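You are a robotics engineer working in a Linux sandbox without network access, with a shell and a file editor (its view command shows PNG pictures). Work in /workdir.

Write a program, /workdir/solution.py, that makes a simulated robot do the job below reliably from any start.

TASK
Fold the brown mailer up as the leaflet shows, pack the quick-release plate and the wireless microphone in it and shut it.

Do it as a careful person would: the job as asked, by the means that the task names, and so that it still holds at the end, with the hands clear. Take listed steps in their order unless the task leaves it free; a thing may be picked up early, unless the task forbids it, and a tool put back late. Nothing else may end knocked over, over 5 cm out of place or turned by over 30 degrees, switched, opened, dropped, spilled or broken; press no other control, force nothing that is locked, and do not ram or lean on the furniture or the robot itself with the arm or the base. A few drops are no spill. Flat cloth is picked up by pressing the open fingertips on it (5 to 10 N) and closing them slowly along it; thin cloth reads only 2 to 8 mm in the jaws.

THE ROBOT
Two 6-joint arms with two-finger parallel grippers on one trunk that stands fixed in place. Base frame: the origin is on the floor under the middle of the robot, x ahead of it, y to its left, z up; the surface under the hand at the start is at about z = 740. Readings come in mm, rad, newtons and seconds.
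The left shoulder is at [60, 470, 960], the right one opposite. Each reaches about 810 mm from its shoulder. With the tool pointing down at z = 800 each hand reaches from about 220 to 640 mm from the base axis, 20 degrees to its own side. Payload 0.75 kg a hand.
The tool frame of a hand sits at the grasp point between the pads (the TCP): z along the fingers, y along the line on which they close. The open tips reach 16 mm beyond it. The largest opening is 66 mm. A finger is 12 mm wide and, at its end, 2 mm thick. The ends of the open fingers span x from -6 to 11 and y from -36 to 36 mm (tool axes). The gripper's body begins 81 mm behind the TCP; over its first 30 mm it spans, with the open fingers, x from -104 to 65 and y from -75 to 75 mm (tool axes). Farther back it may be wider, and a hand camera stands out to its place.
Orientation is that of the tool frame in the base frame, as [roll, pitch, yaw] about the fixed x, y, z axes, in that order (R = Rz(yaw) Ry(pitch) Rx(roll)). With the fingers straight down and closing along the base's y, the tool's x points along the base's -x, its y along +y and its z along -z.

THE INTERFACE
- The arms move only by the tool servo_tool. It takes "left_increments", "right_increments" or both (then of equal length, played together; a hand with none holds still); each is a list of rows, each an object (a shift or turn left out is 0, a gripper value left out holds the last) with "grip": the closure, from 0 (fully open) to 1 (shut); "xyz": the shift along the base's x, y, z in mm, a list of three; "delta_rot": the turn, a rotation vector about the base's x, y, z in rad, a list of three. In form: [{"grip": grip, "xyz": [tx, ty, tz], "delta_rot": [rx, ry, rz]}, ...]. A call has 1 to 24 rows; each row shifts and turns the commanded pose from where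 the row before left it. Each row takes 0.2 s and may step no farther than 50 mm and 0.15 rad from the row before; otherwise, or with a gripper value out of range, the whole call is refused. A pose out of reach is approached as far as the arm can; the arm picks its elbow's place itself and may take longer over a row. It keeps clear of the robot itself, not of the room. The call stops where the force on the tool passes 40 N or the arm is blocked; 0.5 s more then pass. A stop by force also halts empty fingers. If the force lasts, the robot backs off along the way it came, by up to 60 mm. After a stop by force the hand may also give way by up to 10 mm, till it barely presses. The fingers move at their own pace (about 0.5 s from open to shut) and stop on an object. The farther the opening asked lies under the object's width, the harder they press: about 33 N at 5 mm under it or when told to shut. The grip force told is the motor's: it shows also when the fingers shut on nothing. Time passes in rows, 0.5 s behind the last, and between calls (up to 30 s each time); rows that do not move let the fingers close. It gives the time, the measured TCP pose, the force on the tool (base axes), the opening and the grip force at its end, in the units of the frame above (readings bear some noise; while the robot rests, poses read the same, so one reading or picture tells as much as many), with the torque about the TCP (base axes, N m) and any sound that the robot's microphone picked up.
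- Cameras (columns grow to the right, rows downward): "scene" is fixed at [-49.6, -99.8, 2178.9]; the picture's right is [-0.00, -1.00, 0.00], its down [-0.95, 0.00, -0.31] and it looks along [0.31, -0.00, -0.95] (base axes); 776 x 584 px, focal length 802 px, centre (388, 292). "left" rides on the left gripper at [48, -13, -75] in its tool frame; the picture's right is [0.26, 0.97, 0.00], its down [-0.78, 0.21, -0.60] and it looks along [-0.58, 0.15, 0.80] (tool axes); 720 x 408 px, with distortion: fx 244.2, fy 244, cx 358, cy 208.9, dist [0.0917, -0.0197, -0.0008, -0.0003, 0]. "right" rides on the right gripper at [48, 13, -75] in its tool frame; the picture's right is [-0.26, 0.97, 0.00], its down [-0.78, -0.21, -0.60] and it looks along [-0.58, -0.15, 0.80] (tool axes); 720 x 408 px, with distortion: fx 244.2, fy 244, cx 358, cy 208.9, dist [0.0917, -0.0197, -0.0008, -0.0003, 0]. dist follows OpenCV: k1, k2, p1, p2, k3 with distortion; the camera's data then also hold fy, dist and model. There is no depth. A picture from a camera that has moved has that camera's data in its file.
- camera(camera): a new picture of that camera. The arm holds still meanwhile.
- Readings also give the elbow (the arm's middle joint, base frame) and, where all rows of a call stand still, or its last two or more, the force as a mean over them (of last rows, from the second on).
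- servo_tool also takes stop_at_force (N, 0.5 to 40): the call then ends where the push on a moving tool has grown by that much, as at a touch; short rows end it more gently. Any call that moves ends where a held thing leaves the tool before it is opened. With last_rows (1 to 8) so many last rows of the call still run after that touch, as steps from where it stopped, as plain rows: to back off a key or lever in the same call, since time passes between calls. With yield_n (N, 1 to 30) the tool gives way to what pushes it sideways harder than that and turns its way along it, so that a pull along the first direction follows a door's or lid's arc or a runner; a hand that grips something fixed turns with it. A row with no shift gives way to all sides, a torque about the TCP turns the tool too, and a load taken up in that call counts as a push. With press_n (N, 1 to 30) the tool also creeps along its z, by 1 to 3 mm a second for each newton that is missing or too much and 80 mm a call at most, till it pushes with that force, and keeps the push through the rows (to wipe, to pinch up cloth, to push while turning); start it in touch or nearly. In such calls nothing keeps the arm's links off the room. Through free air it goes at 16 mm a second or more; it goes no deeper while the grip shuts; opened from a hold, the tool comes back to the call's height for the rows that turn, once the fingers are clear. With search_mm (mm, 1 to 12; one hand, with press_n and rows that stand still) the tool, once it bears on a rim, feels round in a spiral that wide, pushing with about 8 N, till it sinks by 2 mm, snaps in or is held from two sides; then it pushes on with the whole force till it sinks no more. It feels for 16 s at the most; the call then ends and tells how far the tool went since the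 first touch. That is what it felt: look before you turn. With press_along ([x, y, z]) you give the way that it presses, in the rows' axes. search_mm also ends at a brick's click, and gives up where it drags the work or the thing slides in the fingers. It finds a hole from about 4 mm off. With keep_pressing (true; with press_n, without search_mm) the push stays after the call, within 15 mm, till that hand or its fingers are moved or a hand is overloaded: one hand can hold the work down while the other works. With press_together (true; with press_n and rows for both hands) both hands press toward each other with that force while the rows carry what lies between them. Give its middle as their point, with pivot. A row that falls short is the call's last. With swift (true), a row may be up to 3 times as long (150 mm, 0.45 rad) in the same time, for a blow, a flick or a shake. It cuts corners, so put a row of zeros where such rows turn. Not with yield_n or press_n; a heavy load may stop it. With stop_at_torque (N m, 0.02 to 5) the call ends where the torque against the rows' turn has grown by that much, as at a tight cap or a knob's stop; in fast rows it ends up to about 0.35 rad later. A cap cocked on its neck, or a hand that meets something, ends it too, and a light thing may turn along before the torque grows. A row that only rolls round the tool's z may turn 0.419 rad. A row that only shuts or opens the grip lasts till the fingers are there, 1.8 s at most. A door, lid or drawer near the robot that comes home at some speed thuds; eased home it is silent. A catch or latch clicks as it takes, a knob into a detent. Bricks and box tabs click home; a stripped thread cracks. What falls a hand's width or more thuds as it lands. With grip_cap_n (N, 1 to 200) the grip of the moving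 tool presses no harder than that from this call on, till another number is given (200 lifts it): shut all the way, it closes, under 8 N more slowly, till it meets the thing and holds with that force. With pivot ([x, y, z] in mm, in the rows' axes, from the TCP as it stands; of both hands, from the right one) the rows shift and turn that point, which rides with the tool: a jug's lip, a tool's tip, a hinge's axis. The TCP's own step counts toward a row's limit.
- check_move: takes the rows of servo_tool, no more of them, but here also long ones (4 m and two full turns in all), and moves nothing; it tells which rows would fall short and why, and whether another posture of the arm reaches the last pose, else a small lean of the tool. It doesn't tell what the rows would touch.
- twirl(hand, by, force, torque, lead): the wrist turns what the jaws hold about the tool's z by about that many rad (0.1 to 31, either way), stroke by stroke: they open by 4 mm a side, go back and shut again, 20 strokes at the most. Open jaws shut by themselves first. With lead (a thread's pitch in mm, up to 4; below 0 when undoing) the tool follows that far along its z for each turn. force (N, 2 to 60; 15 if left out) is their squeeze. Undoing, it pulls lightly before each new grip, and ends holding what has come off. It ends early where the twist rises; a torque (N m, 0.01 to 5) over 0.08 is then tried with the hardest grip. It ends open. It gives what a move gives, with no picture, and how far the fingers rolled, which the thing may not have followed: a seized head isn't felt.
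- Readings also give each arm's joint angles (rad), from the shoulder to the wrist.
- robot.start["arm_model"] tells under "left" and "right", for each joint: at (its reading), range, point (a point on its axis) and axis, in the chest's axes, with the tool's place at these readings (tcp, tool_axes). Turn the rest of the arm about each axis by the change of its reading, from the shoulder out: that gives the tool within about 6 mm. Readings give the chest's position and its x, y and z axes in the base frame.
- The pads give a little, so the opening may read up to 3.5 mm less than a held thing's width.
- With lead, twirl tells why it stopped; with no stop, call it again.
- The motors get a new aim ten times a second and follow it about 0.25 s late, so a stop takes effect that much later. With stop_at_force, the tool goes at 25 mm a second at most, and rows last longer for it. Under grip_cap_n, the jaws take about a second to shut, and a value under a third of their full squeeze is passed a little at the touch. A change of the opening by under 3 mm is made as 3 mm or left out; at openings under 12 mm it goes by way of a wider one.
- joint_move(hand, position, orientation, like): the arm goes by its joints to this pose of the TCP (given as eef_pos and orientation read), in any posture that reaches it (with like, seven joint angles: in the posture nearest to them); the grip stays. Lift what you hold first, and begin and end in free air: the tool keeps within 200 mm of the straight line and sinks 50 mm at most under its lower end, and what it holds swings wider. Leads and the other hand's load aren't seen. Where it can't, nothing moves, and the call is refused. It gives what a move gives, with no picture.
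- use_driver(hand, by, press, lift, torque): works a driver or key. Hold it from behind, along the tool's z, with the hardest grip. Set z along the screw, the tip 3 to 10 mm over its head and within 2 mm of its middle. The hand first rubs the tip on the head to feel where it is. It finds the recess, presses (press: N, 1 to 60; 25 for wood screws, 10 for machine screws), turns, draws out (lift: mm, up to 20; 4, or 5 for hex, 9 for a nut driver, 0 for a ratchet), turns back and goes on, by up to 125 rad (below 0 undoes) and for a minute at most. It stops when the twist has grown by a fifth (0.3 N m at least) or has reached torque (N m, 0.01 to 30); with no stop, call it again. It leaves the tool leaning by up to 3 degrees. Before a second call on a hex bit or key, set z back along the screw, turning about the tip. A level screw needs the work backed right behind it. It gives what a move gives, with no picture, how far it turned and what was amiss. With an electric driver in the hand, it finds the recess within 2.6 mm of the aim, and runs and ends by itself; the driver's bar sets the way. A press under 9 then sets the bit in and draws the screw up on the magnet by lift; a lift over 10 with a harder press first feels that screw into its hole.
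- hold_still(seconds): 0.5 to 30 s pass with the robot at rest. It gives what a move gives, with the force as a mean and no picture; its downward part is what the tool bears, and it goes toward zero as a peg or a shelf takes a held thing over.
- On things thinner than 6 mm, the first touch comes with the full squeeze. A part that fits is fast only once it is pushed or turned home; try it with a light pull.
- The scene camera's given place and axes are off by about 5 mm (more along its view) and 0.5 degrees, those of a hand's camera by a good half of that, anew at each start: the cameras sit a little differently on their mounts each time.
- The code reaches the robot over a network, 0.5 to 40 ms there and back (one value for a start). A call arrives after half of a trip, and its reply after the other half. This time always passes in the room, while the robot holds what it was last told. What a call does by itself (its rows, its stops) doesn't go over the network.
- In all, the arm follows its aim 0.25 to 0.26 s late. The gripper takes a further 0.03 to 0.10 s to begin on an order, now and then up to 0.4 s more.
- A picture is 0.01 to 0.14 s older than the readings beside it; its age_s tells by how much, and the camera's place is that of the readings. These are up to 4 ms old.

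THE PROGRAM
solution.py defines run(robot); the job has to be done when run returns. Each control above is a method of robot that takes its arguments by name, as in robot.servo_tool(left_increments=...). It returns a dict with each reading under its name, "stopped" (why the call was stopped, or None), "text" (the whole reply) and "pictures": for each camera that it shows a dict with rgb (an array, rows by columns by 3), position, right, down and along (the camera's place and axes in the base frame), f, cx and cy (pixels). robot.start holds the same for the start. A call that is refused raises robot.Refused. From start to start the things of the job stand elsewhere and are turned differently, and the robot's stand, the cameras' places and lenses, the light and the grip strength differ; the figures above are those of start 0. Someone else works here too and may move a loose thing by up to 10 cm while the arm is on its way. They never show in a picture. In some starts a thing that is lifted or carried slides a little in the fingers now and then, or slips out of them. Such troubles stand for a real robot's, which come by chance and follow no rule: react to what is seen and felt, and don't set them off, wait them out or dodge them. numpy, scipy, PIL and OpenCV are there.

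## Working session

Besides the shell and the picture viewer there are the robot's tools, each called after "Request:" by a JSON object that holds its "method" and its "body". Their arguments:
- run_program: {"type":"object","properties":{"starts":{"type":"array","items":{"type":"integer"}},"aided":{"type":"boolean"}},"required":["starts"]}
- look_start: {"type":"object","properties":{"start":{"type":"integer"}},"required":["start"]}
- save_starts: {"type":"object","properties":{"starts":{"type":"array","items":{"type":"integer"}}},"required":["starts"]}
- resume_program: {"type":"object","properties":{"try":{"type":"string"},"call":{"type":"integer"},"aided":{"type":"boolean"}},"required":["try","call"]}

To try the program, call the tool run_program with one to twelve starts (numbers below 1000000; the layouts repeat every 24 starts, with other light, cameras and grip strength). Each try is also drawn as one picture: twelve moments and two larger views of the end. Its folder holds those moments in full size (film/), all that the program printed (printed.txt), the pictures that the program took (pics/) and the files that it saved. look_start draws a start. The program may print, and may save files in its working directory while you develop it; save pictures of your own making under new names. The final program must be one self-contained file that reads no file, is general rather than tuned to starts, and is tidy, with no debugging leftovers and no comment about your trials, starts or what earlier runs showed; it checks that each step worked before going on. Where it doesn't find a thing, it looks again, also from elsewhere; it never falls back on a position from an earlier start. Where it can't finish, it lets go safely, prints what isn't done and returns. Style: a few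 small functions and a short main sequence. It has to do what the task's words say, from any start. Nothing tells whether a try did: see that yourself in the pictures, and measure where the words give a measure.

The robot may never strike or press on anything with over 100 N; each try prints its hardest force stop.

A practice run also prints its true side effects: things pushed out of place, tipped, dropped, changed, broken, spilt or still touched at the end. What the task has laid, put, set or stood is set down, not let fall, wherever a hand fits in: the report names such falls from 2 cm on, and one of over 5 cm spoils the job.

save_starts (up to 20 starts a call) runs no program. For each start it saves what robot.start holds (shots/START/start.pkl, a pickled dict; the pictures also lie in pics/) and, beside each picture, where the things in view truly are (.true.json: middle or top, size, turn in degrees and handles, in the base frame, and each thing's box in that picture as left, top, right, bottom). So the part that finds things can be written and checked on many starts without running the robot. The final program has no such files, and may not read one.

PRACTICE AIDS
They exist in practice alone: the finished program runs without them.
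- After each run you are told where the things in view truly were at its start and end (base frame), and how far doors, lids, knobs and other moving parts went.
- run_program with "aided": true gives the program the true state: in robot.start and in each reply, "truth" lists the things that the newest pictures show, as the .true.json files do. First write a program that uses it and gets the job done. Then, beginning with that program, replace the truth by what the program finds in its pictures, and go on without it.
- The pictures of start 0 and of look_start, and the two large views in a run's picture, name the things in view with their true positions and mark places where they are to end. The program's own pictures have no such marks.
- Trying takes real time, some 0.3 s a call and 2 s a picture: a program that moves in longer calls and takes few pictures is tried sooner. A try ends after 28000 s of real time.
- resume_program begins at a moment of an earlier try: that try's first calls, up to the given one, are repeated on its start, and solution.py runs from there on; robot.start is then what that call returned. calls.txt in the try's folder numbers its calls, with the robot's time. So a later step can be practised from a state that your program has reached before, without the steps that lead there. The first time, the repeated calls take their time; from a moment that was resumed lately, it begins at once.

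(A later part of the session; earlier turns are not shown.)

Request:
{"method": "run_program", "body": {"starts": [612,613,614,615,616,617,618,619,620,621,622,623]}}

```text
start 612: the program ran to its end; ended at 955 s after 553 calls; force stops 0; side effects: none; picture: runs/094_start612/film.png
truly, at the start (base frame, mm): brown mailer middle [286.0, 16.0, 741.0], turned -82.0 degrees; quick-release plate middle [406.0, 306.0, 748.0], turned 59.0 degrees; brown mailer inside top [290.0, 16.0, 743.0], turned -82.0 degrees; wireless microphone middle [340.0, -258.0, 749.0], turned 23.0 degrees; brown mailer right wall top middle [310.0, -147.0, 741.0], turned to 0.0 degrees (shut 90.0, open 0.0); brown mailer right outer wall middle [305.0, -113.0, 741.0], turned to 0.0 degrees (shut 90.0, open 0.0); brown mailer right inner wall middle [315.0, -181.0, 741.0], turned to 0.0 degrees (shut 90.0, open 0.0); brown mailer right back ear middle [395.0, -92.0, 741.0], turned to 0.0 degrees (shut 90.0, open 0.0); brown mailer right front ear middle [213.0, -119.0, 741.0], turned to -0.0 degrees (shut 90.0, open 0.0); brown mailer right lid wing middle [486.0, -66.0, 741.0], turned to 0.0 degrees (shut 90.0, open 0.0); brown mailer back wall middle [378.0, 30.0, 741.0], turned to -0.0 degrees (shut 90.0, open 0.0); brown mailer front wall middle [194.0, 2.0, 741.0], turned to 0.0 degrees (shut 90.0, open 0.0); brown mailer left wall top middle [262.0, 179.0, 741.0], turned to 0.0 degrees (shut 90.0, open 0.0); brown mailer left outer wall middle [267.0, 144.0, 741.0], turned to 0.0 degrees (shut 90.0, open 0.0); brown mailer left back ear middle [359.0, 150.0, 741.0], turned to 0.0 degrees (shut 90.0, open 0.0); brown mailer left inner wall middle [257.0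, 213.0, 741.0], turned to 0.0 degrees (shut 90.0, open 0.0)
truly, at the end (base frame, mm): brown mailer right wall top middle [369.0, -106.0, 805.0], turned to 80.1 degrees (shut 90.0, open 0.0); brown mailer right outer wall middle [369.0, -109.0, 773.0], turned to 89.6 degrees (shut 90.0, open 0.0); brown mailer right inner wall middle [369.0, -102.0, 775.0], turned to 99.1 degrees (shut 90.0, open 0.0); brown mailer left wall top middle [355.0, 84.0, 805.0], turned to 80.6 degrees (shut 90.0, open 0.0); brown mailer left outer wall middle [354.0, 87.0, 773.0], turned to 89.6 degrees (shut 90.0, open 0.0); brown mailer left inner wall middle [355.0, 80.0, 775.0], turned to 98.7 degrees (shut 90.0, open 0.0); brown mailer left lid wing middle [356.0, 76.0, 779.0], turned to 89.1 degrees (shut 90.0, open 0.0); brown mailer lid middle [363.0, -11.0, 802.0], turned to 91.5 degrees (shut 90.0, open 0.0); brown mailer front wall middle [300.0, -16.0, 773.0], turned to 89.3 degrees (shut 90.0, open 0.0); brown mailer tuck flap middle [303.0, -16.0, 772.0], turned to 88.1 degrees (shut 90.0, open 0.0); brown mailer back wall middle [423.0, -7.0, 773.0], turned to 90.7 degrees (shut 90.0, open 0.0); leaflet middle [709.0, -401.0, 873.0], turned -92.0 degrees
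truly, parts that move: brown mailer right wall top turns from 90 (shut) to 0 (open) degrees: 0 at the start, 0 to 98.3 on the way, 80.1 at the end; brown mailer right outer wall turns from 90 (shut) to 0 (open) degrees: 0 at the start, -0.1 to 96.2 on the way, 89.6 at the end; brown mailer right inner wall turns from 90 (shut) to 0 (open) degrees: 0 at the start, 0 to 109.4 on the way, 99.1 at the end; brown mailer right back ear turns from 90 (shut) to 0 (open) degrees: 0 at the start, -16.8 to 165.2 on the way, 89.6 at the end; brown mailer right front ear turns from 90 (shut) to 0 (open) degrees: -0 at the start, -17 to 168.1 on the way, 89.5 at the end; brown mailer right lid wing turns from 90 (shut) to 0 (open) degrees: 0 at the start, 0 to 104.1 on the way, 89.1 at the end; brown mailer back wall turns from 90 (shut) to 0 (open) degrees: -0 at the start, -0.3 to 138.8 on the way, 90.7 at the end; brown mailer front wall turns from 90 (shut) to 0 (open) degrees: 0 at the start, -0.1 to 139.6 on the way, 89.3 at the end
The mailer is folded, packed and shut.

start 613: the program ran to its end; ended at 956 s after 591 calls; force stops 0; side effects: none; picture: runs/094_start613/film.png
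truly, at the start (base frame, mm): brown mailer middle [287.0, -17.0, 741.0], turned -85.0 degrees; quick-release plate middle [507.0, 217.0, 748.0], turned 1.0 degrees; brown mailer inside top [291.0, -17.0, 743.0], turned -85.0 degrees; wireless microphone middle [451.0, -298.0, 749.0], turned 132.0 degrees; brown mailer right outer wall middle [298.0, -147.0, 741.0], turned to 0.0 degrees (shut 90.0, open 0.0); brown mailer right wall top middle [302.0, -181.0, 741.0], turned to 0.0 degrees (shut 90.0, open 0.0); brown mailer right inner wall middle [305.0, -215.0, 741.0], turned to 0.0 degrees (shut 90.0, open 0.0); brown mailer left outer wall middle [275.0, 112.0, 741.0], turned to 0.0 degrees (shut 90.0, open 0.0); brown mailer right back ear middle [389.0, -131.0, 741.0], turned to 0.0 degrees (shut 90.0, open 0.0); brown mailer left wall top middle [272.0, 147.0, 741.0], turned to 0.0 degrees (shut 90.0, open 0.0); brown mailer right front ear middle [206.0, -147.0, 741.0], turned to -0.0 degrees (shut 90.0, open 0.0); brown mailer left front ear middle [184.0, 97.0, 741.0], turned to -0.0 degrees (shut 90.0, open 0.0); brown mailer left inner wall middle [269.0, 181.0, 741.0], turned to 0.0 degrees (shut 90.0, open 0.0); brown mailer left back ear middle [367.0, 113.0, 741.0], turned to 0.0 degrees (shut 90.0, open 0.0); brown mailer front wall middle [194.0, -25.0, 741.0], turned to 0.0 degrees (shut 90.0, open 0.0); brown mailer back wall middle [380.0, -9.0, 741.0], turned to -0.0 degrees (shut 90.0, open 0.0)
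truly, at the end (base frame, mm): brown mailer middle [352.0, 6.0, 741.0], turned -89.0 degrees; brown mailer left wall top middle [350.0, 101.0, 805.0], turned to 81.5 degrees (shut 90.0, open 0.0); brown mailer left outer wall middle [350.0, 104.0, 773.0], turned to 89.6 degrees (shut 90.0, open 0.0); brown mailer right wall top middle [354.0, -90.0, 805.0], turned to 81.7 degrees (shut 90.0, open 0.0); brown mailer left inner wall middle [350.0, 97.0, 775.0], turned to 97.8 degrees (shut 90.0, open 0.0); brown mailer left lid wing middle [351.0, 93.0, 779.0], turned to 89.1 degrees (shut 90.0, open 0.0); brown mailer right outer wall middle [354.0, -93.0, 773.0], turned to 89.6 degrees (shut 90.0, open 0.0); brown mailer right inner wall middle [354.0, -86.0, 774.0], turned to 97.6 degrees (shut 90.0, open 0.0); brown mailer right lid wing middle [354.0, -82.0, 779.0], turned to 89.1 degrees (shut 90.0, open 0.0); brown mailer lid middle [353.0, 6.0, 802.0], turned to 91.5 degrees (shut 90.0, open 0.0); brown mailer tuck flap middle [293.0, 4.0, 772.0], turned to 88.1 degrees (shut 90.0, open 0.0); brown mailer front wall middle [290.0, 4.0, 773.0], turned to 89.3 degrees (shut 90.0, open 0.0); brown mailer back wall middle [413.0, 7.0, 773.0], turned to 90.7 degrees (shut 90.0, open 0.0); leaflet middle [742.0, -335.0, 873.0], turned -100.0 degrees
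truly, parts that move: brown mailer right outer wall turns from 90 (shut) to 0 (open) degrees: 0 at the start, -0.1 to 96 on the way, 89.6 at the end; brown mailer right wall top turns from 90 (shut) to 0 (open) degrees: 0 at the start, 0 to 98.1 on the way, 81.7 at the end; brown mailer right inner wall turns from 90 (shut) to 0 (open) degrees: 0 at the start, 0 to 110.4 on the way, 97.6 at the end; brown mailer left outer wall turns from 90 (shut) to 0 (open) degrees: 0 at the start, -0.1 to 90.4 on the way, 89.6 at the end; brown mailer right back ear turns from 90 (shut) to 0 (open) degrees: 0 at the start, -16.4 to 165.8 on the way, 89.6 at the end; brown mailer left wall top turns from 90 (shut) to 0 (open) degrees: 0 at the start, 0 to 98.3 on the way, 81.5 at the end; brown mailer right front ear turns from 90 (shut) to 0 (open) degrees: -0 at the start, -16.9 to 169.8 on the way, 89.5 at the end; brown mailer left front ear turns from 90 (shut) to 0 (open) degrees: -0 at the start, -16.3 to 169.3 on the way, 89.5 at the end
Backing off: the microphone is not where it should be
The mailer is folded, packed and shut.

start 614: the program ran to its end; ended at 1033 s after 606 calls; force stops 0; side effects: none; picture: runs/094_start614/film.png
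truly, at the start (base frame, mm): brown mailer middle [396.0, -49.0, 741.0], turned 56.0 degrees; quick-release plate middle [394.0, 257.0, 748.0], turned 61.0 degrees; brown mailer inside top [393.0, -47.0, 743.0], turned 56.0 degrees; wireless microphone middle [299.0, -385.0, 749.0], turned -87.0 degrees; brown mailer left front ear middle [403.0, -202.0, 741.0], turned to -0.0 degrees (shut 90.0, open 0.0); brown mailer left wall top middle [303.0, -185.0, 741.0], turned to 0.0 degrees (shut 90.0, open 0.0); brown mailer left outer wall middle [323.0, -156.0, 741.0], turned to 0.0 degrees (shut 90.0, open 0.0); brown mailer left inner wall middle [284.0, -213.0, 741.0], turned to 0.0 degrees (shut 90.0, open 0.0); brown mailer front wall middle [473.0, -101.0, 741.0], turned to 0.0 degrees (shut 90.0, open 0.0); brown mailer left back ear middle [252.0, -98.0, 741.0], turned to 0.0 degrees (shut 90.0, open 0.0); brown mailer lid middle [244.0, 55.0, 741.0], turned to -0.0 degrees (shut 90.0, open 0.0); brown mailer right lid wing middle [306.0, 147.0, 741.0], turned to 0.0 degrees (shut 90.0, open 0.0); brown mailer back wall middle [319.0, 4.0, 741.0], turned to -0.0 degrees (shut 90.0, open 0.0); brown mailer right back ear middle [390.0, 104.0, 741.0], turned to 0.0 degrees (shut 90.0, open 0.0); brown mailer tuck flap middle [172.0, 105.0, 741.0], turned to -0.0 degrees (shut 90.0, open 0.0); brown mailer left lid wing middle [181.0, -35.0, 741.0], turned to 0.0 degrees (shut 90.0, open 0.0)
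truly, at the end (base frame, mm): brown mailer right wall top middle [354.0, -97.0, 805.0], turned to 79.6 degrees (shut 90.0, open 0.0); brown mailer left wall top middle [361.0, 93.0, 805.0], turned to 79.3 degrees (shut 90.0, open 0.0); brown mailer right outer wall middle [354.0, -100.0, 773.0], turned to 89.7 degrees (shut 90.0, open 0.0); brown mailer right inner wall middle [354.0, -93.0, 775.0], turned to 99.7 degrees (shut 90.0, open 0.0); brown mailer left outer wall middle [361.0, 97.0, 773.0], turned to 89.7 degrees (shut 90.0, open 0.0); brown mailer right lid wing middle [355.0, -89.0, 779.0], turned to 89.1 degrees (shut 90.0, open 0.0); brown mailer left inner wall middle [361.0, 90.0, 775.0], turned to 99.9 degrees (shut 90.0, open 0.0); brown mailer left lid wing middle [361.0, 86.0, 779.0], turned to 89.1 degrees (shut 90.0, open 0.0); leaflet middle [607.0, -456.0, 873.0], turned -87.0 degrees; brown mailer lid middle [358.0, -2.0, 802.0], turned to 91.4 degrees (shut 90.0, open 0.0); brown mailer tuck flap middle [299.0, 1.0, 772.0], turned to 88.2 degrees (shut 90.0, open 0.0); brown mailer front wall middle [295.0, 1.0, 773.0], turned to 89.2 degrees (shut 90.0, open 0.0); brown mailer back wall middle [418.0, -4.0, 773.0], turned to 90.9 degrees (shut 90.0, open 0.0)
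truly, parts that move: brown mailer left front ear turns from 90 (shut) to 0 (open) degrees: -0 at the start, -17.2 to 169.9 on the way, 89.6 at the end; brown mailer left wall top turns from 90 (shut) to 0 (open) degrees: 0 at the start, 0 to 98.2 on the way, 79.3 at the end; brown mailer left outer wall turns from 90 (shut) to 0 (open) degrees: 0 at the start, -0.1 to 90.4 on the way, 89.7 at the end; brown mailer left inner wall turns from 90 (shut) to 0 (open) degrees: 0 at the start, 0 to 108.2 on the way, 99.9 at the end; brown mailer front wall turns from 90 (shut) to 0 (open) degrees: 0 at the start, -0.2 to 139.4 on the way, 89.2 at the end; brown mailer left back ear turns from 90 (shut) to 0 (open) degrees: 0 at the start, -16.7 to 165.3 on the way, 89.6 at the end; brown mailer lid turns from 90 (shut) to 0 (open) degrees: -0 at the start, -1.4 to 91.4 on the way, 91.4 at the end; brown mailer right lid wing turns from 90 (shut) to 0 (open) degrees: 0 at the start, -0.1 to 107.4 on the way, 89.1 at the end
The mailer is folded, packed and shut.

start 615: the program ran to its end; ended at 1025 s after 608 calls; force stops 0; side effects: none; picture: runs/094_start615/film.png
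truly, at the start (base frame, mm): brown mailer middle [337.0, 22.0, 741.0], turned 162.0 degrees; quick-release plate middle [407.0, 220.0, 748.0], turned -65.0 degrees; brown mailer inside top [335.0, 18.0, 743.0], turned 162.0 degrees; wireless microphone middle [481.0, -379.0, 749.0], turned -29.0 degrees; brown mailer lid middle [279.0, -154.0, 741.0], turned to -0.0 degrees (shut 90.0, open 0.0); brown mailer back wall middle [308.0, -67.0, 741.0], turned to -0.0 degrees (shut 90.0, open 0.0); brown mailer left lid wing middle [384.0, -189.0, 741.0], turned to 0.0 degrees (shut 90.0, open 0.0); brown mailer left back ear middle [425.0, -103.0, 741.0], turned to 0.0 degrees (shut 90.0, open 0.0); brown mailer tuck flap middle [252.0, -237.0, 741.0], turned to -0.0 degrees (shut 90.0, open 0.0); brown mailer right front ear middle [249.0, 147.0, 741.0], turned to -0.0 degrees (shut 90.0, open 0.0); brown mailer right outer wall middle [213.0, 62.0, 741.0], turned to 0.0 degrees (shut 90.0, open 0.0); brown mailer right lid wing middle [174.0, -120.0, 741.0], turned to 0.0 degrees (shut 90.0, open 0.0); brown mailer front wall middle [366.0, 110.0, 741.0], turned to 0.0 degrees (shut 90.0, open 0.0); brown mailer right wall top middle [180.0, 73.0, 741.0], turned to 0.0 degrees (shut 90.0, open 0.0); brown mailer right back ear middle [192.0, -27.0, 741.0], turned to 0.0 degrees (shut 90.0, open 0.0); brown mailer left outer wall middle [460.0, -19.0, 741.0], turned to 0.0 degrees (shut 90.0, open 0.0)
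truly, at the end (base frame, mm): brown mailer right wall top middle [368.0, -99.0, 805.0], turned to 79.6 degrees (shut 90.0, open 0.0); brown mailer left wall top middle [363.0, 92.0, 805.0], turned to 80.7 degrees (shut 90.0, open 0.0); brown mailer right outer wall middle [369.0, -102.0, 773.0], turned to 89.7 degrees (shut 90.0, open 0.0); brown mailer left outer wall middle [363.0, 95.0, 773.0], turned to 89.6 degrees (shut 90.0, open 0.0); brown mailer right inner wall middle [368.0, -95.0, 775.0], turned to 99.7 degrees (shut 90.0, open 0.0); brown mailer right lid wing middle [369.0, -91.0, 779.0], turned to 89.1 degrees (shut 90.0, open 0.0); brown mailer left inner wall middle [364.0, 88.0, 775.0], turned to 98.6 degrees (shut 90.0, open 0.0); brown mailer left lid wing middle [364.0, 84.0, 779.0], turned to 89.1 degrees (shut 90.0, open 0.0); brown mailer lid middle [367.0, -3.0, 802.0], turned to 91.5 degrees (shut 90.0, open 0.0); brown mailer front wall middle [304.0, -5.0, 773.0], turned to 89.3 degrees (shut 90.0, open 0.0); brown mailer tuck flap middle [307.0, -5.0, 772.0], turned to 88.1 degrees (shut 90.0, open 0.0); brown mailer back wall middle [427.0, -2.0, 773.0], turned to 90.7 degrees (shut 90.0, open 0.0); leaflet middle [717.0, -389.0, 873.0], turned -89.0 degrees
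truly, parts that move: brown mailer lid turns from 90 (shut) to 0 (open) degrees: -0 at the start, -2.2 to 91.5 on the way, 91.5 at the end; brown mailer back wall turns from 90 (shut) to 0 (open) degrees: -0 at the start, -0.3 to 139.3 on the way, 90.7 at the end; brown mailer left lid wing turns from 90 (shut) to 0 (open) degrees: 0 at the start, 0 to 105.2 on the way, 89.1 at the end; brown mailer left back ear turns from 90 (shut) to 0 (open) degrees: 0 at the start, -16.7 to 165.9 on the way, 89.5 at the end; brown mailer tuck flap turns from 90 (shut) to 0 (open) degrees: -0 at the start, -0 to 116.3 on the way, 88.1 at the end; brown mailer right front ear turns from 90 (shut) to 0 (open) degrees: -0 at the start, -16.6 to 170.5 on the way, 89.6 at the end; brown mailer right outer wall turns from 90 (shut) to 0 (open) degrees: 0 at the start, -0.3 to 96.6 on the way, 89.7 at the end; brown mailer right lid wing turns from 90 (shut) to 0 (open) degrees: 0 at the start, -0.1 to 106.1 on the way, 89.1 at the end
The mailer is folded, packed and shut.

start 616: the program ran to its end; ended at 1075 s after 681 calls; force stops 0; side effects: none; picture: runs/094_start616/film.png
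truly, at the start (base frame, mm): brown mailer middle [349.0, 15.0, 741.0], turned -63.0 degrees; quick-release plate middle [568.0, 307.0, 748.0], turned -68.0 degrees; brown mailer inside top [353.0, 17.0, 743.0], turned -63.0 degrees; wireless microphone middle [546.0, -235.0, 749.0], turned -74.0 degrees; brown mailer left back ear middle [376.0, 166.0, 741.0], turned to 0.0 degrees (shut 90.0, open 0.0); brown mailer left wall top middle [275.0, 163.0, 741.0], turned to 0.0 degrees (shut 90.0, open 0.0); brown mailer left inner wall middle [260.0, 193.0, 741.0], turned to 0.0 degrees (shut 90.0, open 0.0); brown mailer left outer wall middle [291.0, 131.0, 741.0], turned to 0.0 degrees (shut 90.0, open 0.0); brown mailer left lid wing middle [465.0, 197.0, 741.0], turned to 0.0 degrees (shut 90.0, open 0.0); brown mailer back wall middle [432.0, 57.0, 741.0], turned to -0.0 degrees (shut 90.0, open 0.0); brown mailer left front ear middle [212.0, 83.0, 741.0], turned to -0.0 degrees (shut 90.0, open 0.0); brown mailer lid middle [514.0, 98.0, 741.0], turned to -0.0 degrees (shut 90.0, open 0.0); brown mailer tuck flap middle [592.0, 137.0, 741.0], turned to -0.0 degrees (shut 90.0, open 0.0); brown mailer front wall middle [266.0, -26.0, 741.0], turned to 0.0 degrees (shut 90.0, open 0.0); brown mailer right back ear middle [486.0, -53.0, 741.0], turned to 0.0 degrees (shut 90.0, open 0.0); brown mailer right lid wing middle [564.0, 0.0, 741.0], turned to 0.0 degrees (shut 90.0, open 0.0)
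truly, at the end (base frame, mm): brown mailer left wall top middle [359.0, 96.0, 805.0], turned to 79.7 degrees (shut 90.0, open 0.0); brown mailer right wall top middle [361.0, -94.0, 805.0], turned to 79.3 degrees (shut 90.0, open 0.0); brown mailer left outer wall middle [359.0, 100.0, 773.0], turned to 89.6 degrees (shut 90.0, open 0.0); brown mailer right outer wall middle [361.0, -97.0, 773.0], turned to 89.7 degrees (shut 90.0, open 0.0); brown mailer left inner wall middle [359.0, 93.0, 775.0], turned to 99.5 degrees (shut 90.0, open 0.0); brown mailer left lid wing middle [360.0, 89.0, 779.0], turned to 89.1 degrees (shut 90.0, open 0.0); brown mailer right inner wall middle [361.0, -90.0, 775.0], turned to 100.0 degrees (shut 90.0, open 0.0); brown mailer right lid wing middle [361.0, -86.0, 779.0], turned to 89.1 degrees (shut 90.0, open 0.0); brown mailer lid middle [361.0, 1.0, 802.0], turned to 91.5 degrees (shut 90.0, open 0.0); brown mailer front wall middle [298.0, 1.0, 773.0], turned to 89.3 degrees (shut 90.0, open 0.0); brown mailer tuck flap middle [301.0, 1.0, 772.0], turned to 88.1 degrees (shut 90.0, open 0.0); brown mailer back wall middle [421.0, 2.0, 773.0], turned to 90.7 degrees (shut 90.0, open 0.0)
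truly, parts that move: brown mailer left back ear turns from 90 (shut) to 0 (open) degrees: 0 at the start, -16.7 to 165.8 on the way, 89.6 at the end; brown mailer left wall top turns from 90 (shut) to 0 (open) degrees: 0 at the start, 0 to 99.2 on the way, 79.7 at the end; brown mailer left inner wall turns from 90 (shut) to 0 (open) degrees: 0 at the start, 0 to 109.4 on the way, 99.5 at the end; brown mailer left outer wall turns from 90 (shut) to 0 (open) degrees: 0 at the start, -0.2 to 90.4 on the way, 89.6 at the end; brown mailer left lid wing turns from 90 (shut) to 0 (open) degrees: 0 at the start, 0 to 104.7 on the way, 89.1 at the end; brown mailer back wall turns from 90 (shut) to 0 (open) degrees: -0 at the start, -0.3 to 138.8 on the way, 90.7 at the end; brown mailer left front ear turns from 90 (shut) to 0 (open) degrees: -0 at the start, -16.5 to 169.8 on the way, 89.5 at the end; brown mailer lid turns from 90 (shut) to 0 (open) degrees: -0 at the start, -1.9 to 91.5 on the way, 91.5 at the end
Backing off: the microphone is not where it should be
Backing off: a finger has landed on the microphone
Backing off: the microphone is not where it should be
The mailer is folded, packed and shut.

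start 617: the program ran to its end; ended at 432 s after 326 calls; force stops 0; side effects: none; picture: runs/094_start617/film.png
truly, at the start (base frame, mm): brown mailer middle [365.0, -16.0, 741.0], turned -59.0 degrees; quick-release plate middle [634.0, 241.0, 748.0], turned -171.0 degrees; brown mailer inside top [368.0, -13.0, 743.0], turned -59.0 degrees; wireless microphone middle [284.0, -228.0, 749.0], turned -3.0 degrees; brown mailer right wall top middle [450.0, -157.0, 741.0], turned to 0.0 degrees (shut 90.0, open 0.0); brown mailer right inner wall middle [468.0, -186.0, 741.0], turned to 0.0 degrees (shut 90.0, open 0.0); brown mailer right front ear middle [349.0, -168.0, 741.0], turned to -0.0 degrees (shut 90.0, open 0.0); brown mailer right outer wall middle [432.0, -127.0, 741.0], turned to 0.0 degrees (shut 90.0, open 0.0); brown mailer right back ear middle [506.0, -73.0, 741.0], turned to 0.0 degrees (shut 90.0, open 0.0); brown mailer front wall middle [285.0, -63.0, 741.0], turned to 0.0 degrees (shut 90.0, open 0.0); brown mailer left outer wall middle [297.0, 96.0, 741.0], turned to 0.0 degrees (shut 90.0, open 0.0); brown mailer left back ear middle [380.0, 137.0, 741.0], turned to 0.0 degrees (shut 90.0, open 0.0); brown mailer left wall top middle [279.0, 126.0, 741.0], turned to 0.0 degrees (shut 90.0, open 0.0); brown mailer left inner wall middle [262.0, 155.0, 741.0], turned to 0.0 degrees (shut 90.0, open 0.0); brown mailer back wall middle [444.0, 33.0, 741.0], turned to -0.0 degrees (shut 90.0, open 0.0); brown mailer left front ear middle [223.0, 42.0, 741.0], turned to -0.0 degrees (shut 90.0, open 0.0)
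truly, at the end (base frame, mm): brown mailer middle [365.0, -16.0, 741.0], turned -59.0 degrees; quick-release plate middle [396.0, 425.0, 748.0], turned 148.0 degrees; brown mailer inside top [368.0, -13.0, 743.0], turned -59.0 degrees; wireless microphone middle [284.0, -228.0, 749.0], turned -3.0 degrees; brown mailer right front ear middle [349.0, -168.0, 741.0], turned to -0.0 degrees (shut 90.0, open 0.0); brown mailer left inner wall middle [262.0, 155.0, 741.0], turned to 0.0 degrees (shut 90.0, open 0.0); brown mailer right inner wall middle [468.0, -186.0, 741.0], turned to 0.0 degrees (shut 90.0, open 0.0); brown mailer left back ear middle [380.0, 137.0, 741.0], turned to 0.0 degrees (shut 90.0, open 0.0); brown mailer left lid wing middle [466.0, 175.0, 741.0], turned to 0.0 degrees (shut 90.0, open 0.0); brown mailer right wall top middle [450.0, -157.0, 741.0], turned to 0.0 degrees (shut 90.0, open 0.0); brown mailer left wall top middle [279.0, 126.0, 741.0], turned to 0.0 degrees (shut 90.0, open 0.0); brown mailer right outer wall middle [432.0, -127.0, 741.0], turned to 0.0 degrees (shut 90.0, open 0.0); brown mailer left outer wall middle [297.0, 96.0, 741.0], turned to 0.0 degrees (shut 90.0, open 0.0); brown mailer front wall middle [285.0, -63.0, 741.0], turned to 0.0 degrees (shut 90.0, open 0.0); brown mailer left front ear middle [223.0, 42.0, 741.0], turned to -0.0 degrees (shut 90.0, open 0.0); brown mailer right back ear middle [506.0, -73.0, 741.0], turned to 0.0 degrees (shut 90.0, open 0.0)
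truly, parts that move: brown mailer right wall top turns from 90 (shut) to 0 (open) degrees: 0 at the start, 0 to 0 on the way, 0 at the end; brown mailer right inner wall turns from 90 (shut) to 0 (open) degrees: 0 at the start, 0 to 0 on the way, 0 at the end; brown mailer right front ear turns from 90 (shut) to 0 (open) degrees: -0 at the start, -0 to -0 on the way, -0 at the end; brown mailer right outer wall turns from 90 (shut) to 0 (open) degrees: 0 at the start, 0 to 0 on the way, 0 at the end; brown mailer right back ear turns from 90 (shut) to 0 (open) degrees: 0 at the start, 0 to 0 on the way, 0 at the end; brown mailer front wall turns from 90 (shut) to 0 (open) degrees: 0 at the start, 0 to 0 on the way, 0 at the end; brown mailer left outer wall turns from 90 (shut) to 0 (open) degrees: 0 at the start, 0 to 0 on the way, 0 at the end; brown mailer left back ear turns from 90 (shut) to 0 (open) degrees: 0 at the start, 0 to 0 on the way, 0 at the end
Backing off: the microphone is not where it should be
Backing off: the microphone is not where it should be
Backing off: the microphone lay where it could not be grasped
Backing off: right hand out of reach, approached as far as the arm can
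Backing off: right hand out of reach, approached as far as the arm can
Backing off: the microphone is not where it should be
Backing off: right hand out of reach, approached as far as the arm can
Backing off: right hand out of reach, approached as far as the arm can
Stopped: the microphone keeps getting away. Not done: set the microphone aside; lay the blank straight; raise the back wall; raise the front wall; fold in the right ears; fold in the left ears; lift the inner walls; roll up and lock the right side; roll up and lock the left side; pack the quick-release plate; pack the microphone; fold the tuck flap; fold the lid's wings; lead the wings into the box; shut the lid.

start 618: the program ran to its end; ended at 975 s after 580 calls; force stops 0; side effects: none; picture: runs/094_start618/film.png
truly, at the start (base frame, mm): brown mailer middle [362.0, -87.0, 741.0], turned -71.0 degrees; quick-release plate middle [555.0, 177.0, 748.0], turned -87.0 degrees; brown mailer inside top [366.0, -86.0, 743.0], turned -71.0 degrees; wireless microphone middle [568.0, -228.0, 749.0], turned 86.0 degrees; brown mailer right front ear middle [314.0, -232.0, 741.0], turned to -0.0 degrees (shut 90.0, open 0.0); brown mailer right outer wall middle [403.0, -210.0, 741.0], turned to 0.0 degrees (shut 90.0, open 0.0); brown mailer left inner wall middle [299.0, 102.0, 741.0], turned to 0.0 degrees (shut 90.0, open 0.0); brown mailer right wall top middle [415.0, -243.0, 741.0], turned to 0.0 degrees (shut 90.0, open 0.0); brown mailer left wall top middle [309.0, 69.0, 741.0], turned to 0.0 degrees (shut 90.0, open 0.0); brown mailer left outer wall middle [321.0, 36.0, 741.0], turned to 0.0 degrees (shut 90.0, open 0.0); brown mailer right inner wall middle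 [426.0, -276.0, 741.0], turned to 0.0 degrees (shut 90.0, open 0.0); brown mailer left back ear middle [410.0, 58.0, 741.0], turned to 0.0 degrees (shut 90.0, open 0.0); brown mailer front wall middle [274.0, -117.0, 741.0], turned to 0.0 degrees (shut 90.0, open 0.0); brown mailer right back ear middle [488.0, -174.0, 741.0], turned to 0.0 degrees (shut 90.0, open 0.0); brown mailer left front ear middle [236.0, 0.0, 741.0], turned to -0.0 degrees (shut 90.0, open 0.0); brown mailer left lid wing middle [503.0, 77.0, 741.0], turned to 0.0 degrees (shut 90.0, open 0.0)
truly, at the end (base frame, mm): brown mailer right wall top middle [357.0, -100.0, 805.0], turned to 80.8 degrees (shut 90.0, open 0.0); brown mailer right outer wall middle [357.0, -104.0, 773.0], turned to 89.6 degrees (shut 90.0, open 0.0); brown mailer left wall top middle [361.0, 90.0, 805.0], turned to 79.9 degrees (shut 90.0, open 0.0); brown mailer right inner wall middle [358.0, -97.0, 775.0], turned to 98.5 degrees (shut 90.0, open 0.0); brown mailer left outer wall middle [361.0, 93.0, 773.0], turned to 89.6 degrees (shut 90.0, open 0.0); brown mailer left inner wall middle [361.0, 86.0, 775.0], turned to 99.3 degrees (shut 90.0, open 0.0); brown mailer left lid wing middle [362.0, 82.0, 779.0], turned to 89.1 degrees (shut 90.0, open 0.0); brown mailer lid middle [360.0, -5.0, 802.0], turned to 91.3 degrees (shut 90.0, open 0.0); brown mailer tuck flap middle [301.0, -4.0, 772.0], turned to 88.3 degrees (shut 90.0, open 0.0); brown mailer front wall middle [297.0, -4.0, 773.0], turned to 89.2 degrees (shut 90.0, open 0.0); brown mailer back wall middle [420.0, -6.0, 773.0], turned to 90.9 degrees (shut 90.0, open 0.0)
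truly, parts that move: brown mailer right front ear turns from 90 (shut) to 0 (open) degrees: -0 at the start, -16.7 to 171 on the way, 89.5 at the end; brown mailer right outer wall turns from 90 (shut) to 0 (open) degrees: 0 at the start, -0.3 to 94 on the way, 89.6 at the end; brown mailer left inner wall turns from 90 (shut) to 0 (open) degrees: 0 at the start, 0 to 109.6 on the way, 99.3 at the end; brown mailer right wall top turns from 90 (shut) to 0 (open) degrees: 0 at the start, 0 to 98.5 on the way, 80.8 at the end; brown mailer left wall top turns from 90 (shut) to 0 (open) degrees: 0 at the start, 0 to 98.7 on the way, 79.9 at the end; brown mailer left outer wall turns from 90 (shut) to 0 (open) degrees: 0 at the start, -0.1 to 90.4 on the way, 89.6 at the end; brown mailer right inner wall turns from 90 (shut) to 0 (open) degrees: 0 at the start, 0 to 110.8 on the way, 98.5 at the end; brown mailer left back ear turns from 90 (shut) to 0 (open) degrees: 0 at the start, -16.7 to 165.7 on the way, 89.6 at the end
The mailer is folded, packed and shut.

start 619: the program ran to its end; ended at 459 s after 327 calls; force stops 1, the hardest at 40 N; side effects: none; picture: runs/094_start619/film.png
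truly, at the start (base frame, mm): brown mailer middle [411.0, -49.0, 741.0], turned 138.0 degrees; quick-release plate middle [476.0, 329.0, 748.0], turned 112.0 degrees; brown mailer inside top [409.0, -52.0, 743.0], turned 138.0 degrees; wireless microphone middle [406.0, -409.0, 749.0], turned 137.0 degrees; brown mailer right front ear middle [383.0, 101.0, 741.0], turned to -0.0 degrees (shut 90.0, open 0.0); brown mailer right wall top middle [290.0, 62.0, 741.0], turned to 0.0 degrees (shut 90.0, open 0.0); brown mailer right outer wall middle [315.0, 38.0, 741.0], turned to 0.0 degrees (shut 90.0, open 0.0); brown mailer right inner wall middle [264.0, 85.0, 741.0], turned to 0.0 degrees (shut 90.0, open 0.0); brown mailer back wall middle [349.0, -118.0, 741.0], turned to -0.0 degrees (shut 90.0, open 0.0); brown mailer lid middle [287.0, -186.0, 741.0], turned to -0.0 degrees (shut 90.0, open 0.0); brown mailer left lid wing middle [368.0, -261.0, 741.0], turned to 0.0 degrees (shut 90.0, open 0.0); brown mailer left back ear middle [440.0, -199.0, 741.0], turned to 0.0 degrees (shut 90.0, open 0.0); brown mailer right lid wing middle [205.0, -112.0, 741.0], turned to 0.0 degrees (shut 90.0, open 0.0); brown mailer right back ear middle [259.0, -34.0, 741.0], turned to 0.0 degrees (shut 90.0, open 0.0); brown mailer front wall middle [474.0, 19.0, 741.0], turned to 0.0 degrees (shut 90.0, open 0.0); brown mailer tuck flap middle [228.0, -250.0, 741.0], turned to -0.0 degrees (shut 90.0, open 0.0)
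truly, at the end (base frame, mm): brown mailer middle [411.0, -49.0, 741.0], turned 138.0 degrees; quick-release plate middle [403.0, 434.0, 748.0], turned 147.0 degrees; brown mailer inside top [409.0, -52.0, 743.0], turned 138.0 degrees; wireless microphone middle [406.0, -409.0, 749.0], turned 137.0 degrees; brown mailer left lid wing middle [368.0, -261.0, 741.0], turned to 0.0 degrees (shut 90.0, open 0.0); brown mailer tuck flap middle [228.0, -250.0, 741.0], turned to -0.0 degrees (shut 90.0, open 0.0); brown mailer lid middle [287.0, -186.0, 741.0], turned to -0.0 degrees (shut 90.0, open 0.0); brown mailer left back ear middle [440.0, -199.0, 741.0], turned to 0.0 degrees (shut 90.0, open 0.0); brown mailer back wall middle [349.0, -118.0, 741.0], turned to -0.0 degrees (shut 90.0, open 0.0); brown mailer right front ear middle [383.0, 101.0, 741.0], turned to -0.0 degrees (shut 90.0, open 0.0); brown mailer right lid wing middle [205.0, -112.0, 741.0], turned to 0.0 degrees (shut 90.0, open 0.0); brown mailer right inner wall middle [264.0, 85.0, 741.0], turned to 0.0 degrees (shut 90.0, open 0.0); brown mailer left outer wall middle [507.0, -137.0, 741.0], turned to 0.0 degrees (shut 90.0, open 0.0); brown mailer left wall top middle [533.0, -160.0, 741.0], turned to 0.0 degrees (shut 90.0, open 0.0); brown mailer left inner wall middle [558.0, -183.0, 741.0], turned to 0.0 degrees (shut 90.0, open 0.0); brown mailer right wall top middle [290.0, 62.0, 741.0], turned to 0.0 degrees (shut 90.0, open 0.0)
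truly, parts that move: brown mailer right front ear turns from 90 (shut) to 0 (open) degrees: -0 at the start, -0 to -0 on the way, -0 at the end; brown mailer right wall top turns from 90 (shut) to 0 (open) degrees: 0 at the start, 0 to 0 on the way, 0 at the end; brown mailer right outer wall turns from 90 (shut) to 0 (open) degrees: 0 at the start, 0 to 0 on the way, 0 at the end; brown mailer right inner wall turns from 90 (shut) to 0 (open) degrees: 0 at the start, 0 to 0 on the way, 0 at the end; brown mailer back wall turns from 90 (shut) to 0 (open) degrees: -0 at the start, -0 to -0 on the way, -0 at the end; brown mailer lid turns from 90 (shut) to 0 (open) degrees: -0 at the start, -0 to -0 on the way, -0 at the end; brown mailer left lid wing turns from 90 (shut) to 0 (open) degrees: 0 at the start, 0 to 0 on the way, 0 at the end; brown mailer left back ear turns from 90 (shut) to 0 (open) degrees: 0 at the start, 0 to 0 on the way, 0 at the end
Backing off: the microphone is not where it should be
Backing off: the microphone is not where it should be
Backing off: right hand out of reach, approached as far as the arm can
Backing off: right hand out of reach, approached as far as the arm can
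Backing off: right hand out of reach, approached as far as the arm can
Backing off: stopped in row 6 (right hand): the force on the tool passed its limit at 40 N (the readings are from after the stop); the commanded pose is now the measured one
Backing off: right hand out of reach, approached as far as the arm can
Backing off: right hand out of reach, approached as far as the arm can
Stopped: the microphone keeps getting away. Not done: set the microphone aside; lay the blank straight; raise the back wall; raise the front wall; fold in the right ears; fold in the left ears; lift the inner walls; roll up and lock the right side; roll up and lock the left side; pack the quick-release plate; pack the microphone; fold the tuck flap; fold the lid's wings; lead the wings into the box; shut the lid.

start 620: the program ran to its end; ended at 1033 s after 607 calls; force stops 0; side effects: none; picture: runs/094_start620/film.png
truly, at the start (base frame, mm): brown mailer middle [373.0, -49.0, 741.0], turned 161.0 degrees; quick-release plate middle [310.0, 246.0, 748.0], turned -78.0 degrees; brown mailer inside top [371.0, -53.0, 743.0], turned 161.0 degrees; wireless microphone middle [484.0, -358.0, 749.0], turned 75.0 degrees; brown mailer right front ear middle [287.0, 77.0, 741.0], turned to -0.0 degrees (shut 90.0, open 0.0); brown mailer front wall middle [403.0, 38.0, 741.0], turned to 0.0 degrees (shut 90.0, open 0.0); brown mailer right outer wall middle [250.0, -7.0, 741.0], turned to 0.0 degrees (shut 90.0, open 0.0); brown mailer right wall top middle [217.0, 4.0, 741.0], turned to 0.0 degrees (shut 90.0, open 0.0); brown mailer right inner wall middle [184.0, 15.0, 741.0], turned to 0.0 degrees (shut 90.0, open 0.0); brown mailer lid middle [313.0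, -224.0, 741.0], turned to -0.0 degrees (shut 90.0, open 0.0); brown mailer back wall middle [342.0, -137.0, 741.0], turned to -0.0 degrees (shut 90.0, open 0.0); brown mailer left lid wing middle [417.0, -261.0, 741.0], turned to 0.0 degrees (shut 90.0, open 0.0); brown mailer left back ear middle [459.0, -176.0, 741.0], turned to 0.0 degrees (shut 90.0, open 0.0); brown mailer tuck flap middle [284.0, -307.0, 741.0], turned to -0.0 degrees (shut 90.0, open 0.0); brown mailer left front ear middle [518.0, -2.0, 741.0], turned to -0.0 degrees (shut 90.0, open 0.0); brown mailer right lid wing middle [208.0, -189.0, 741.0], turned to 0.0 degrees (shut 90.0, open 0.0)
truly, at the end (base frame, mm): brown mailer right wall top middle [366.0, -96.0, 805.0], turned to 81.1 degrees (shut 90.0, open 0.0); brown mailer left wall top middle [362.0, 95.0, 805.0], turned to 81.1 degrees (shut 90.0, open 0.0); brown mailer right outer wall middle [366.0, -99.0, 773.0], turned to 89.6 degrees (shut 90.0, open 0.0); brown mailer left outer wall middle [362.0, 98.0, 773.0], turned to 89.6 degrees (shut 90.0, open 0.0); brown mailer right inner wall middle [366.0, -92.0, 775.0], turned to 98.2 degrees (shut 90.0, open 0.0); brown mailer left inner wall middle [363.0, 91.0, 775.0], turned to 98.2 degrees (shut 90.0, open 0.0); brown mailer left lid wing middle [363.0, 87.0, 779.0], turned to 89.1 degrees (shut 90.0, open 0.0); brown mailer lid middle [365.0, -1.0, 802.0], turned to 91.5 degrees (shut 90.0, open 0.0); brown mailer front wall middle [302.0, -2.0, 773.0], turned to 89.3 degrees (shut 90.0, open 0.0); brown mailer tuck flap middle [306.0, -2.0, 772.0], turned to 88.1 degrees (shut 90.0, open 0.0); leaflet middle [707.0, -413.0, 873.0], turned -88.0 degrees; brown mailer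 back wall middle [425.0, 1.0, 773.0], turned to 90.7 degrees (shut 90.0, open 0.0)
truly, parts that move: brown mailer right front ear turns from 90 (shut) to 0 (open) degrees: -0 at the start, -16.3 to 169.7 on the way, 89.6 at the end; brown mailer front wall turns from 90 (shut) to 0 (open) degrees: 0 at the start, -0.7 to 139.2 on the way, 89.3 at the end; brown mailer right outer wall turns from 90 (shut) to 0 (open) degrees: 0 at the start, -0.1 to 95.7 on the way, 89.6 at the end; brown mailer right wall top turns from 90 (shut) to 0 (open) degrees: 0 at the start, 0 to 98.2 on the way, 81.1 at the end; brown mailer right inner wall turns from 90 (shut) to 0 (open) degrees: 0 at the start, 0 to 110.5 on the way, 98.2 at the end; brown mailer lid turns from 90 (shut) to 0 (open) degrees: -0 at the start, -1.9 to 91.5 on the way, 91.5 at the end; brown mailer back wall turns from 90 (shut) to 0 (open) degrees: -0 at the start, -0.3 to 139.2 on the way, 90.7 at the end; brown mailer left lid wing turns from 90 (shut) to 0 (open) degrees: 0 at the start, 0 to 103.4 on the way, 89.1 at the end
The mailer is folded, packed and shut.

start 621: the program ran to its end; ended at 930 s after 554 calls; force stops 0; side effects: none; picture: runs/094_start621/film.png
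truly, at the start (base frame, mm): brown mailer middle [321.0, -18.0, 741.0], turned -61.0 degrees; quick-release plate middle [570.0, 232.0, 748.0], turned 66.0 degrees; brown mailer inside top [324.0, -16.0, 743.0], turned -61.0 degrees; wireless microphone middle [286.0, -317.0, 749.0], turned -12.0 degrees; brown mailer left lid wing middle [431.0, 168.0, 741.0], turned to 0.0 degrees (shut 90.0, open 0.0); brown mailer right inner wall middle [416.0, -193.0, 741.0], turned to 0.0 degrees (shut 90.0, open 0.0); brown mailer left back ear middle [343.0, 134.0, 741.0], turned to 0.0 degrees (shut 90.0, open 0.0); brown mailer right wall top middle [400.0, -162.0, 741.0], turned to 0.0 degrees (shut 90.0, open 0.0); brown mailer right outer wall middle [383.0, -132.0, 741.0], turned to 0.0 degrees (shut 90.0, open 0.0); brown mailer lid middle [483.0, 71.0, 741.0], turned to -0.0 degrees (shut 90.0, open 0.0); brown mailer back wall middle [403.0, 27.0, 741.0], turned to -0.0 degrees (shut 90.0, open 0.0); brown mailer right front ear middle [299.0, -169.0, 741.0], turned to -0.0 degrees (shut 90.0, open 0.0); brown mailer left outer wall middle [258.0, 96.0, 741.0], turned to 0.0 degrees (shut 90.0, open 0.0); brown mailer right back ear middle [460.0, -81.0, 741.0], turned to 0.0 degrees (shut 90.0, open 0.0); brown mailer left wall top middle [242.0, 127.0, 741.0], turned to 0.0 degrees (shut 90.0, open 0.0); brown mailer left inner wall middle [225.0, 157.0, 741.0], turned to 0.0 degrees (shut 90.0, open 0.0)
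truly, at the end (base frame, mm): brown mailer left wall top middle [365.0, 95.0, 805.0], turned to 80.2 degrees (shut 90.0, open 0.0); brown mailer right wall top middle [363.0, -96.0, 805.0], turned to 81.1 degrees (shut 90.0, open 0.0); brown mailer left outer wall middle [365.0, 98.0, 773.0], turned to 89.6 degrees (shut 90.0, open 0.0); brown mailer right outer wall middle [363.0, -99.0, 773.0], turned to 89.6 degrees (shut 90.0, open 0.0); brown mailer left inner wall middle [365.0, 91.0, 775.0], turned to 99.1 degrees (shut 90.0, open 0.0); brown mailer right inner wall middle [363.0, -92.0, 775.0], turned to 98.2 degrees (shut 90.0, open 0.0); brown mailer left lid wing middle [365.0, 87.0, 779.0], turned to 89.1 degrees (shut 90.0, open 0.0); brown mailer right lid wing middle [364.0, -88.0, 779.0], turned to 89.1 degrees (shut 90.0, open 0.0); leaflet middle [678.0, -387.0, 873.0], turned -104.0 degrees; brown mailer lid middle [365.0, -1.0, 802.0], turned to 91.3 degrees (shut 90.0, open 0.0); brown mailer front wall middle [302.0, 0.0, 773.0], turned to 89.2 degrees (shut 90.0, open 0.0); brown mailer tuck flap middle [305.0, 0.0, 772.0], turned to 88.2 degrees (shut 90.0, open 0.0); brown mailer back wall middle [425.0, -1.0, 773.0], turned to 90.9 degrees (shut 90.0, open 0.0)
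truly, parts that move: brown mailer left lid wing turns from 90 (shut) to 0 (open) degrees: 0 at the start, 0 to 101.4 on the way, 89.1 at the end; brown mailer right inner wall turns from 90 (shut) to 0 (open) degrees: 0 at the start, 0 to 110.8 on the way, 98.2 at the end; brown mailer left back ear turns from 90 (shut) to 0 (open) degrees: 0 at the start, -16.8 to 165 on the way, 89.6 at the end; brown mailer right wall top turns from 90 (shut) to 0 (open) degrees: 0 at the start, 0 to 98.1 on the way, 81.1 at the end; brown mailer right outer wall turns from 90 (shut) to 0 (open) degrees: 0 at the start, -0.1 to 94.6 on the way, 89.6 at the end; brown mailer lid turns from 90 (shut) to 0 (open) degrees: -0 at the start, -2.1 to 91.3 on the way, 91.3 at the end; brown mailer back wall turns from 90 (shut) to 0 (open) degrees: -0 at the start, -0.1 to 138.3 on the way, 90.9 at the end; brown mailer right front ear turns from 90 (shut) to 0 (open) degrees: -0 at the start, -16 to 170.3 on the way, 89.5 at the end
The mailer is folded, packed and shut.

start 622: the program ran to its end; ended at 978 s after 582 calls; force stops 0; side effects: none; picture: runs/094_start622/film.png
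truly, at the start (base frame, mm): brown mailer middle [367.0, -24.0, 741.0], turned -161.0 degrees; quick-release plate middle [423.0, 269.0, 748.0], turned -108.0 degrees; brown mailer inside top [368.0, -28.0, 743.0], turned -161.0 degrees; wireless microphone middle [400.0, -438.0, 749.0], turned -165.0 degrees; brown mailer front wall middle [336.0, 63.0, 741.0], turned to 0.0 degrees (shut 90.0, open 0.0); brown mailer right back ear middle [281.0, -151.0, 741.0], turned to 0.0 degrees (shut 90.0, open 0.0); brown mailer right lid wing middle [323.0, -236.0, 741.0], turned to 0.0 degrees (shut 90.0, open 0.0); brown mailer left front ear middle [452.0, 103.0, 741.0], turned to -0.0 degrees (shut 90.0, open 0.0); brown mailer back wall middle [397.0, -112.0, 741.0], turned to -0.0 degrees (shut 90.0, open 0.0); brown mailer right outer wall middle [244.0, -67.0, 741.0], turned to 0.0 degrees (shut 90.0, open 0.0); brown mailer right front ear middle [221.0, 22.0, 741.0], turned to -0.0 degrees (shut 90.0, open 0.0); brown mailer lid middle [427.0, -198.0, 741.0], turned to -0.0 degrees (shut 90.0, open 0.0); brown mailer right wall top middle [211.0, -78.0, 741.0], turned to 0.0 degrees (shut 90.0, open 0.0); brown mailer right inner wall middle [178.0, -90.0, 741.0], turned to 0.0 degrees (shut 90.0, open 0.0); brown mailer left outer wall middle [489.0, 18.0, 741.0], turned to 0.0 degrees (shut 90.0, open 0.0); brown mailer tuck flap middle [456.0, -281.0, 741.0], turned to -0.0 degrees (shut 90.0, open 0.0)
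truly, at the end (base frame, mm): brown mailer right wall top middle [365.0, -95.0, 805.0], turned to 81.1 degrees (shut 90.0, open 0.0); brown mailer left wall top middle [358.0, 95.0, 805.0], turned to 79.8 degrees (shut 90.0, open 0.0); brown mailer right outer wall middle [365.0, -99.0, 773.0], turned to 89.6 degrees (shut 90.0, open 0.0); brown mailer left outer wall middle [358.0, 98.0, 773.0], turned to 89.6 degrees (shut 90.0, open 0.0); brown mailer right inner wall middle [365.0, -92.0, 775.0], turned to 98.2 degrees (shut 90.0, open 0.0); brown mailer left inner wall middle [358.0, 91.0, 775.0], turned to 99.5 degrees (shut 90.0, open 0.0); brown mailer right lid wing middle [366.0, -88.0, 779.0], turned to 89.1 degrees (shut 90.0, open 0.0); brown mailer left lid wing middle [359.0, 87.0, 779.0], turned to 89.1 degrees (shut 90.0, open 0.0); brown mailer lid middle [362.0, 0.0, 802.0], turned to 91.5 degrees (shut 90.0, open 0.0); brown mailer front wall middle [300.0, -3.0, 773.0], turned to 89.3 degrees (shut 90.0, open 0.0); brown mailer tuck flap middle [303.0, -2.0, 772.0], turned to 88.1 degrees (shut 90.0, open 0.0); brown mailer back wall middle [423.0, 2.0, 773.0], turned to 90.7 degrees (shut 90.0, open 0.0); leaflet middle [716.0, -410.0, 873.0], turned -88.0 degrees
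truly, parts that move: brown mailer front wall turns from 90 (shut) to 0 (open) degrees: 0 at the start, -0.6 to 139.4 on the way, 89.3 at the end; brown mailer right back ear turns from 90 (shut) to 0 (open) degrees: 0 at the start, -16.7 to 166.6 on the way, 89.6 at the end; brown mailer right lid wing turns from 90 (shut) to 0 (open) degrees: 0 at the start, 0 to 107.3 on the way, 89.1 at the end; brown mailer left front ear turns from 90 (shut) to 0 (open) degrees: -0 at the start, -16.3 to 170.3 on the way, 89.6 at the end; brown mailer back wall turns from 90 (shut) to 0 (open) degrees: -0 at the start, -0.4 to 138.6 on the way, 90.7 at the end; brown mailer right outer wall turns from 90 (shut) to 0 (open) degrees: 0 at the start, -0.1 to 97.8 on the way, 89.6 at the end; brown mailer right front ear turns from 90 (shut) to 0 (open) degrees: -0 at the start, -16.7 to 170.6 on the way, 89.5 at the end; brown mailer lid turns from 90 (shut) to 0 (open) degrees: -0 at the start, -1.7 to 91.5 on the way, 91.5 at the end
The mailer is folded, packed and shut.

start 623: the program ran to its end; ended at 942 s after 571 calls; force stops 0; side effects: none; picture: runs/094_start623/film.png
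truly, at the start (base frame, mm): brown mailer middle [345.0, -53.0, 741.0], turned -77.0 degrees; quick-release plate middle [568.0, 167.0, 748.0], turned 88.0 degrees; brown mailer inside top [349.0, -52.0, 743.0], turned -77.0 degrees; wireless microphone middle [495.0, -396.0, 749.0], turned 46.0 degrees; brown mailer right inner wall middle [390.0, -247.0, 741.0], turned to 0.0 degrees (shut 90.0, open 0.0); brown mailer right wall top middle [382.0, -213.0, 741.0], turned to 0.0 degrees (shut 90.0, open 0.0); brown mailer right outer wall middle [374.0, -179.0, 741.0], turned to 0.0 degrees (shut 90.0, open 0.0); brown mailer right back ear middle [462.0, -151.0, 741.0], turned to 0.0 degrees (shut 90.0, open 0.0); brown mailer right front ear middle [283.0, -193.0, 741.0], turned to -0.0 degrees (shut 90.0, open 0.0); brown mailer right lid wing middle [550.0, -118.0, 741.0], turned to 0.0 degrees (shut 90.0, open 0.0); brown mailer back wall middle [435.0, -32.0, 741.0], turned to -0.0 degrees (shut 90.0, open 0.0); brown mailer front wall middle [254.0, -74.0, 741.0], turned to 0.0 degrees (shut 90.0, open 0.0); brown mailer lid middle [524.0, -11.0, 741.0], turned to -0.0 degrees (shut 90.0, open 0.0); leaflet middle [739.0, -340.0, 873.0], turned -81.0 degrees; brown mailer tuck flap middle [610.0, 10.0, 741.0], turned to -0.0 degrees (shut 90.0, open 0.0); brown mailer left back ear middle [406.0, 87.0, 741.0], turned to 0.0 degrees (shut 90.0, open 0.0)
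truly, at the end (base frame, mm): brown mailer middle [361.0, -9.0, 741.0], turned -89.0 degrees; brown mailer right wall top middle [364.0, -104.0, 805.0], turned to 82.4 degrees (shut 90.0, open 0.0); brown mailer right outer wall middle [364.0, -107.0, 773.0], turned to 89.6 degrees (shut 90.0, open 0.0); brown mailer right inner wall middle [363.0, -100.0, 774.0], turned to 96.9 degrees (shut 90.0, open 0.0); brown mailer left wall top middle [359.0, 86.0, 805.0], turned to 82.6 degrees (shut 90.0, open 0.0); brown mailer left outer wall middle [359.0, 90.0, 773.0], turned to 89.6 degrees (shut 90.0, open 0.0); brown mailer left inner wall middle [359.0, 82.0, 774.0], turned to 96.7 degrees (shut 90.0, open 0.0); brown mailer left lid wing middle [360.0, 78.0, 779.0], turned to 89.1 degrees (shut 90.0, open 0.0); brown mailer lid middle [362.0, -9.0, 802.0], turned to 91.5 degrees (shut 90.0, open 0.0); brown mailer front wall middle [299.0, -10.0, 773.0], turned to 89.2 degrees (shut 90.0, open 0.0); brown mailer tuck flap middle [303.0, -10.0, 772.0], turned to 88.1 degrees (shut 90.0, open 0.0); brown mailer back wall middle [422.0, -7.0, 773.0], turned to 90.7 degrees (shut 90.0, open 0.0); leaflet middle [739.0, -340.0, 873.0], turned -81.0 degrees
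truly, parts that move: brown mailer right inner wall turns from 90 (shut) to 0 (open) degrees: 0 at the start, 0 to 106.5 on the way, 96.9 at the end; brown mailer right wall top turns from 90 (shut) to 0 (open) degrees: 0 at the start, 0 to 98.8 on the way, 82.4 at the end; brown mailer right outer wall turns from 90 (shut) to 0 (open) degrees: 0 at the start, -0.2 to 96.7 on the way, 89.6 at the end; brown mailer right back ear turns from 90 (shut) to 0 (open) degrees: 0 at the start, -17.1 to 164.7 on the way, 89.5 at the end; brown mailer right front ear turns from 90 (shut) to 0 (open) degrees: -0 at the start, -16.6 to 172 on the way, 89.5 at the end; brown mailer right lid wing turns from 90 (shut) to 0 (open) degrees: 0 at the start, 0 to 108.8 on the way, 89 at the end; brown mailer back wall turns from 90 (shut) to 0 (open) degrees: -0 at the start, -0.2 to 138.5 on the way, 90.7 at the end; brown mailer front wall turns from 90 (shut) to 0 (open) degrees: 0 at the start, -0.2 to 139.3 on the way, 89.2 at the end
The mailer is folded, packed and shut.
```

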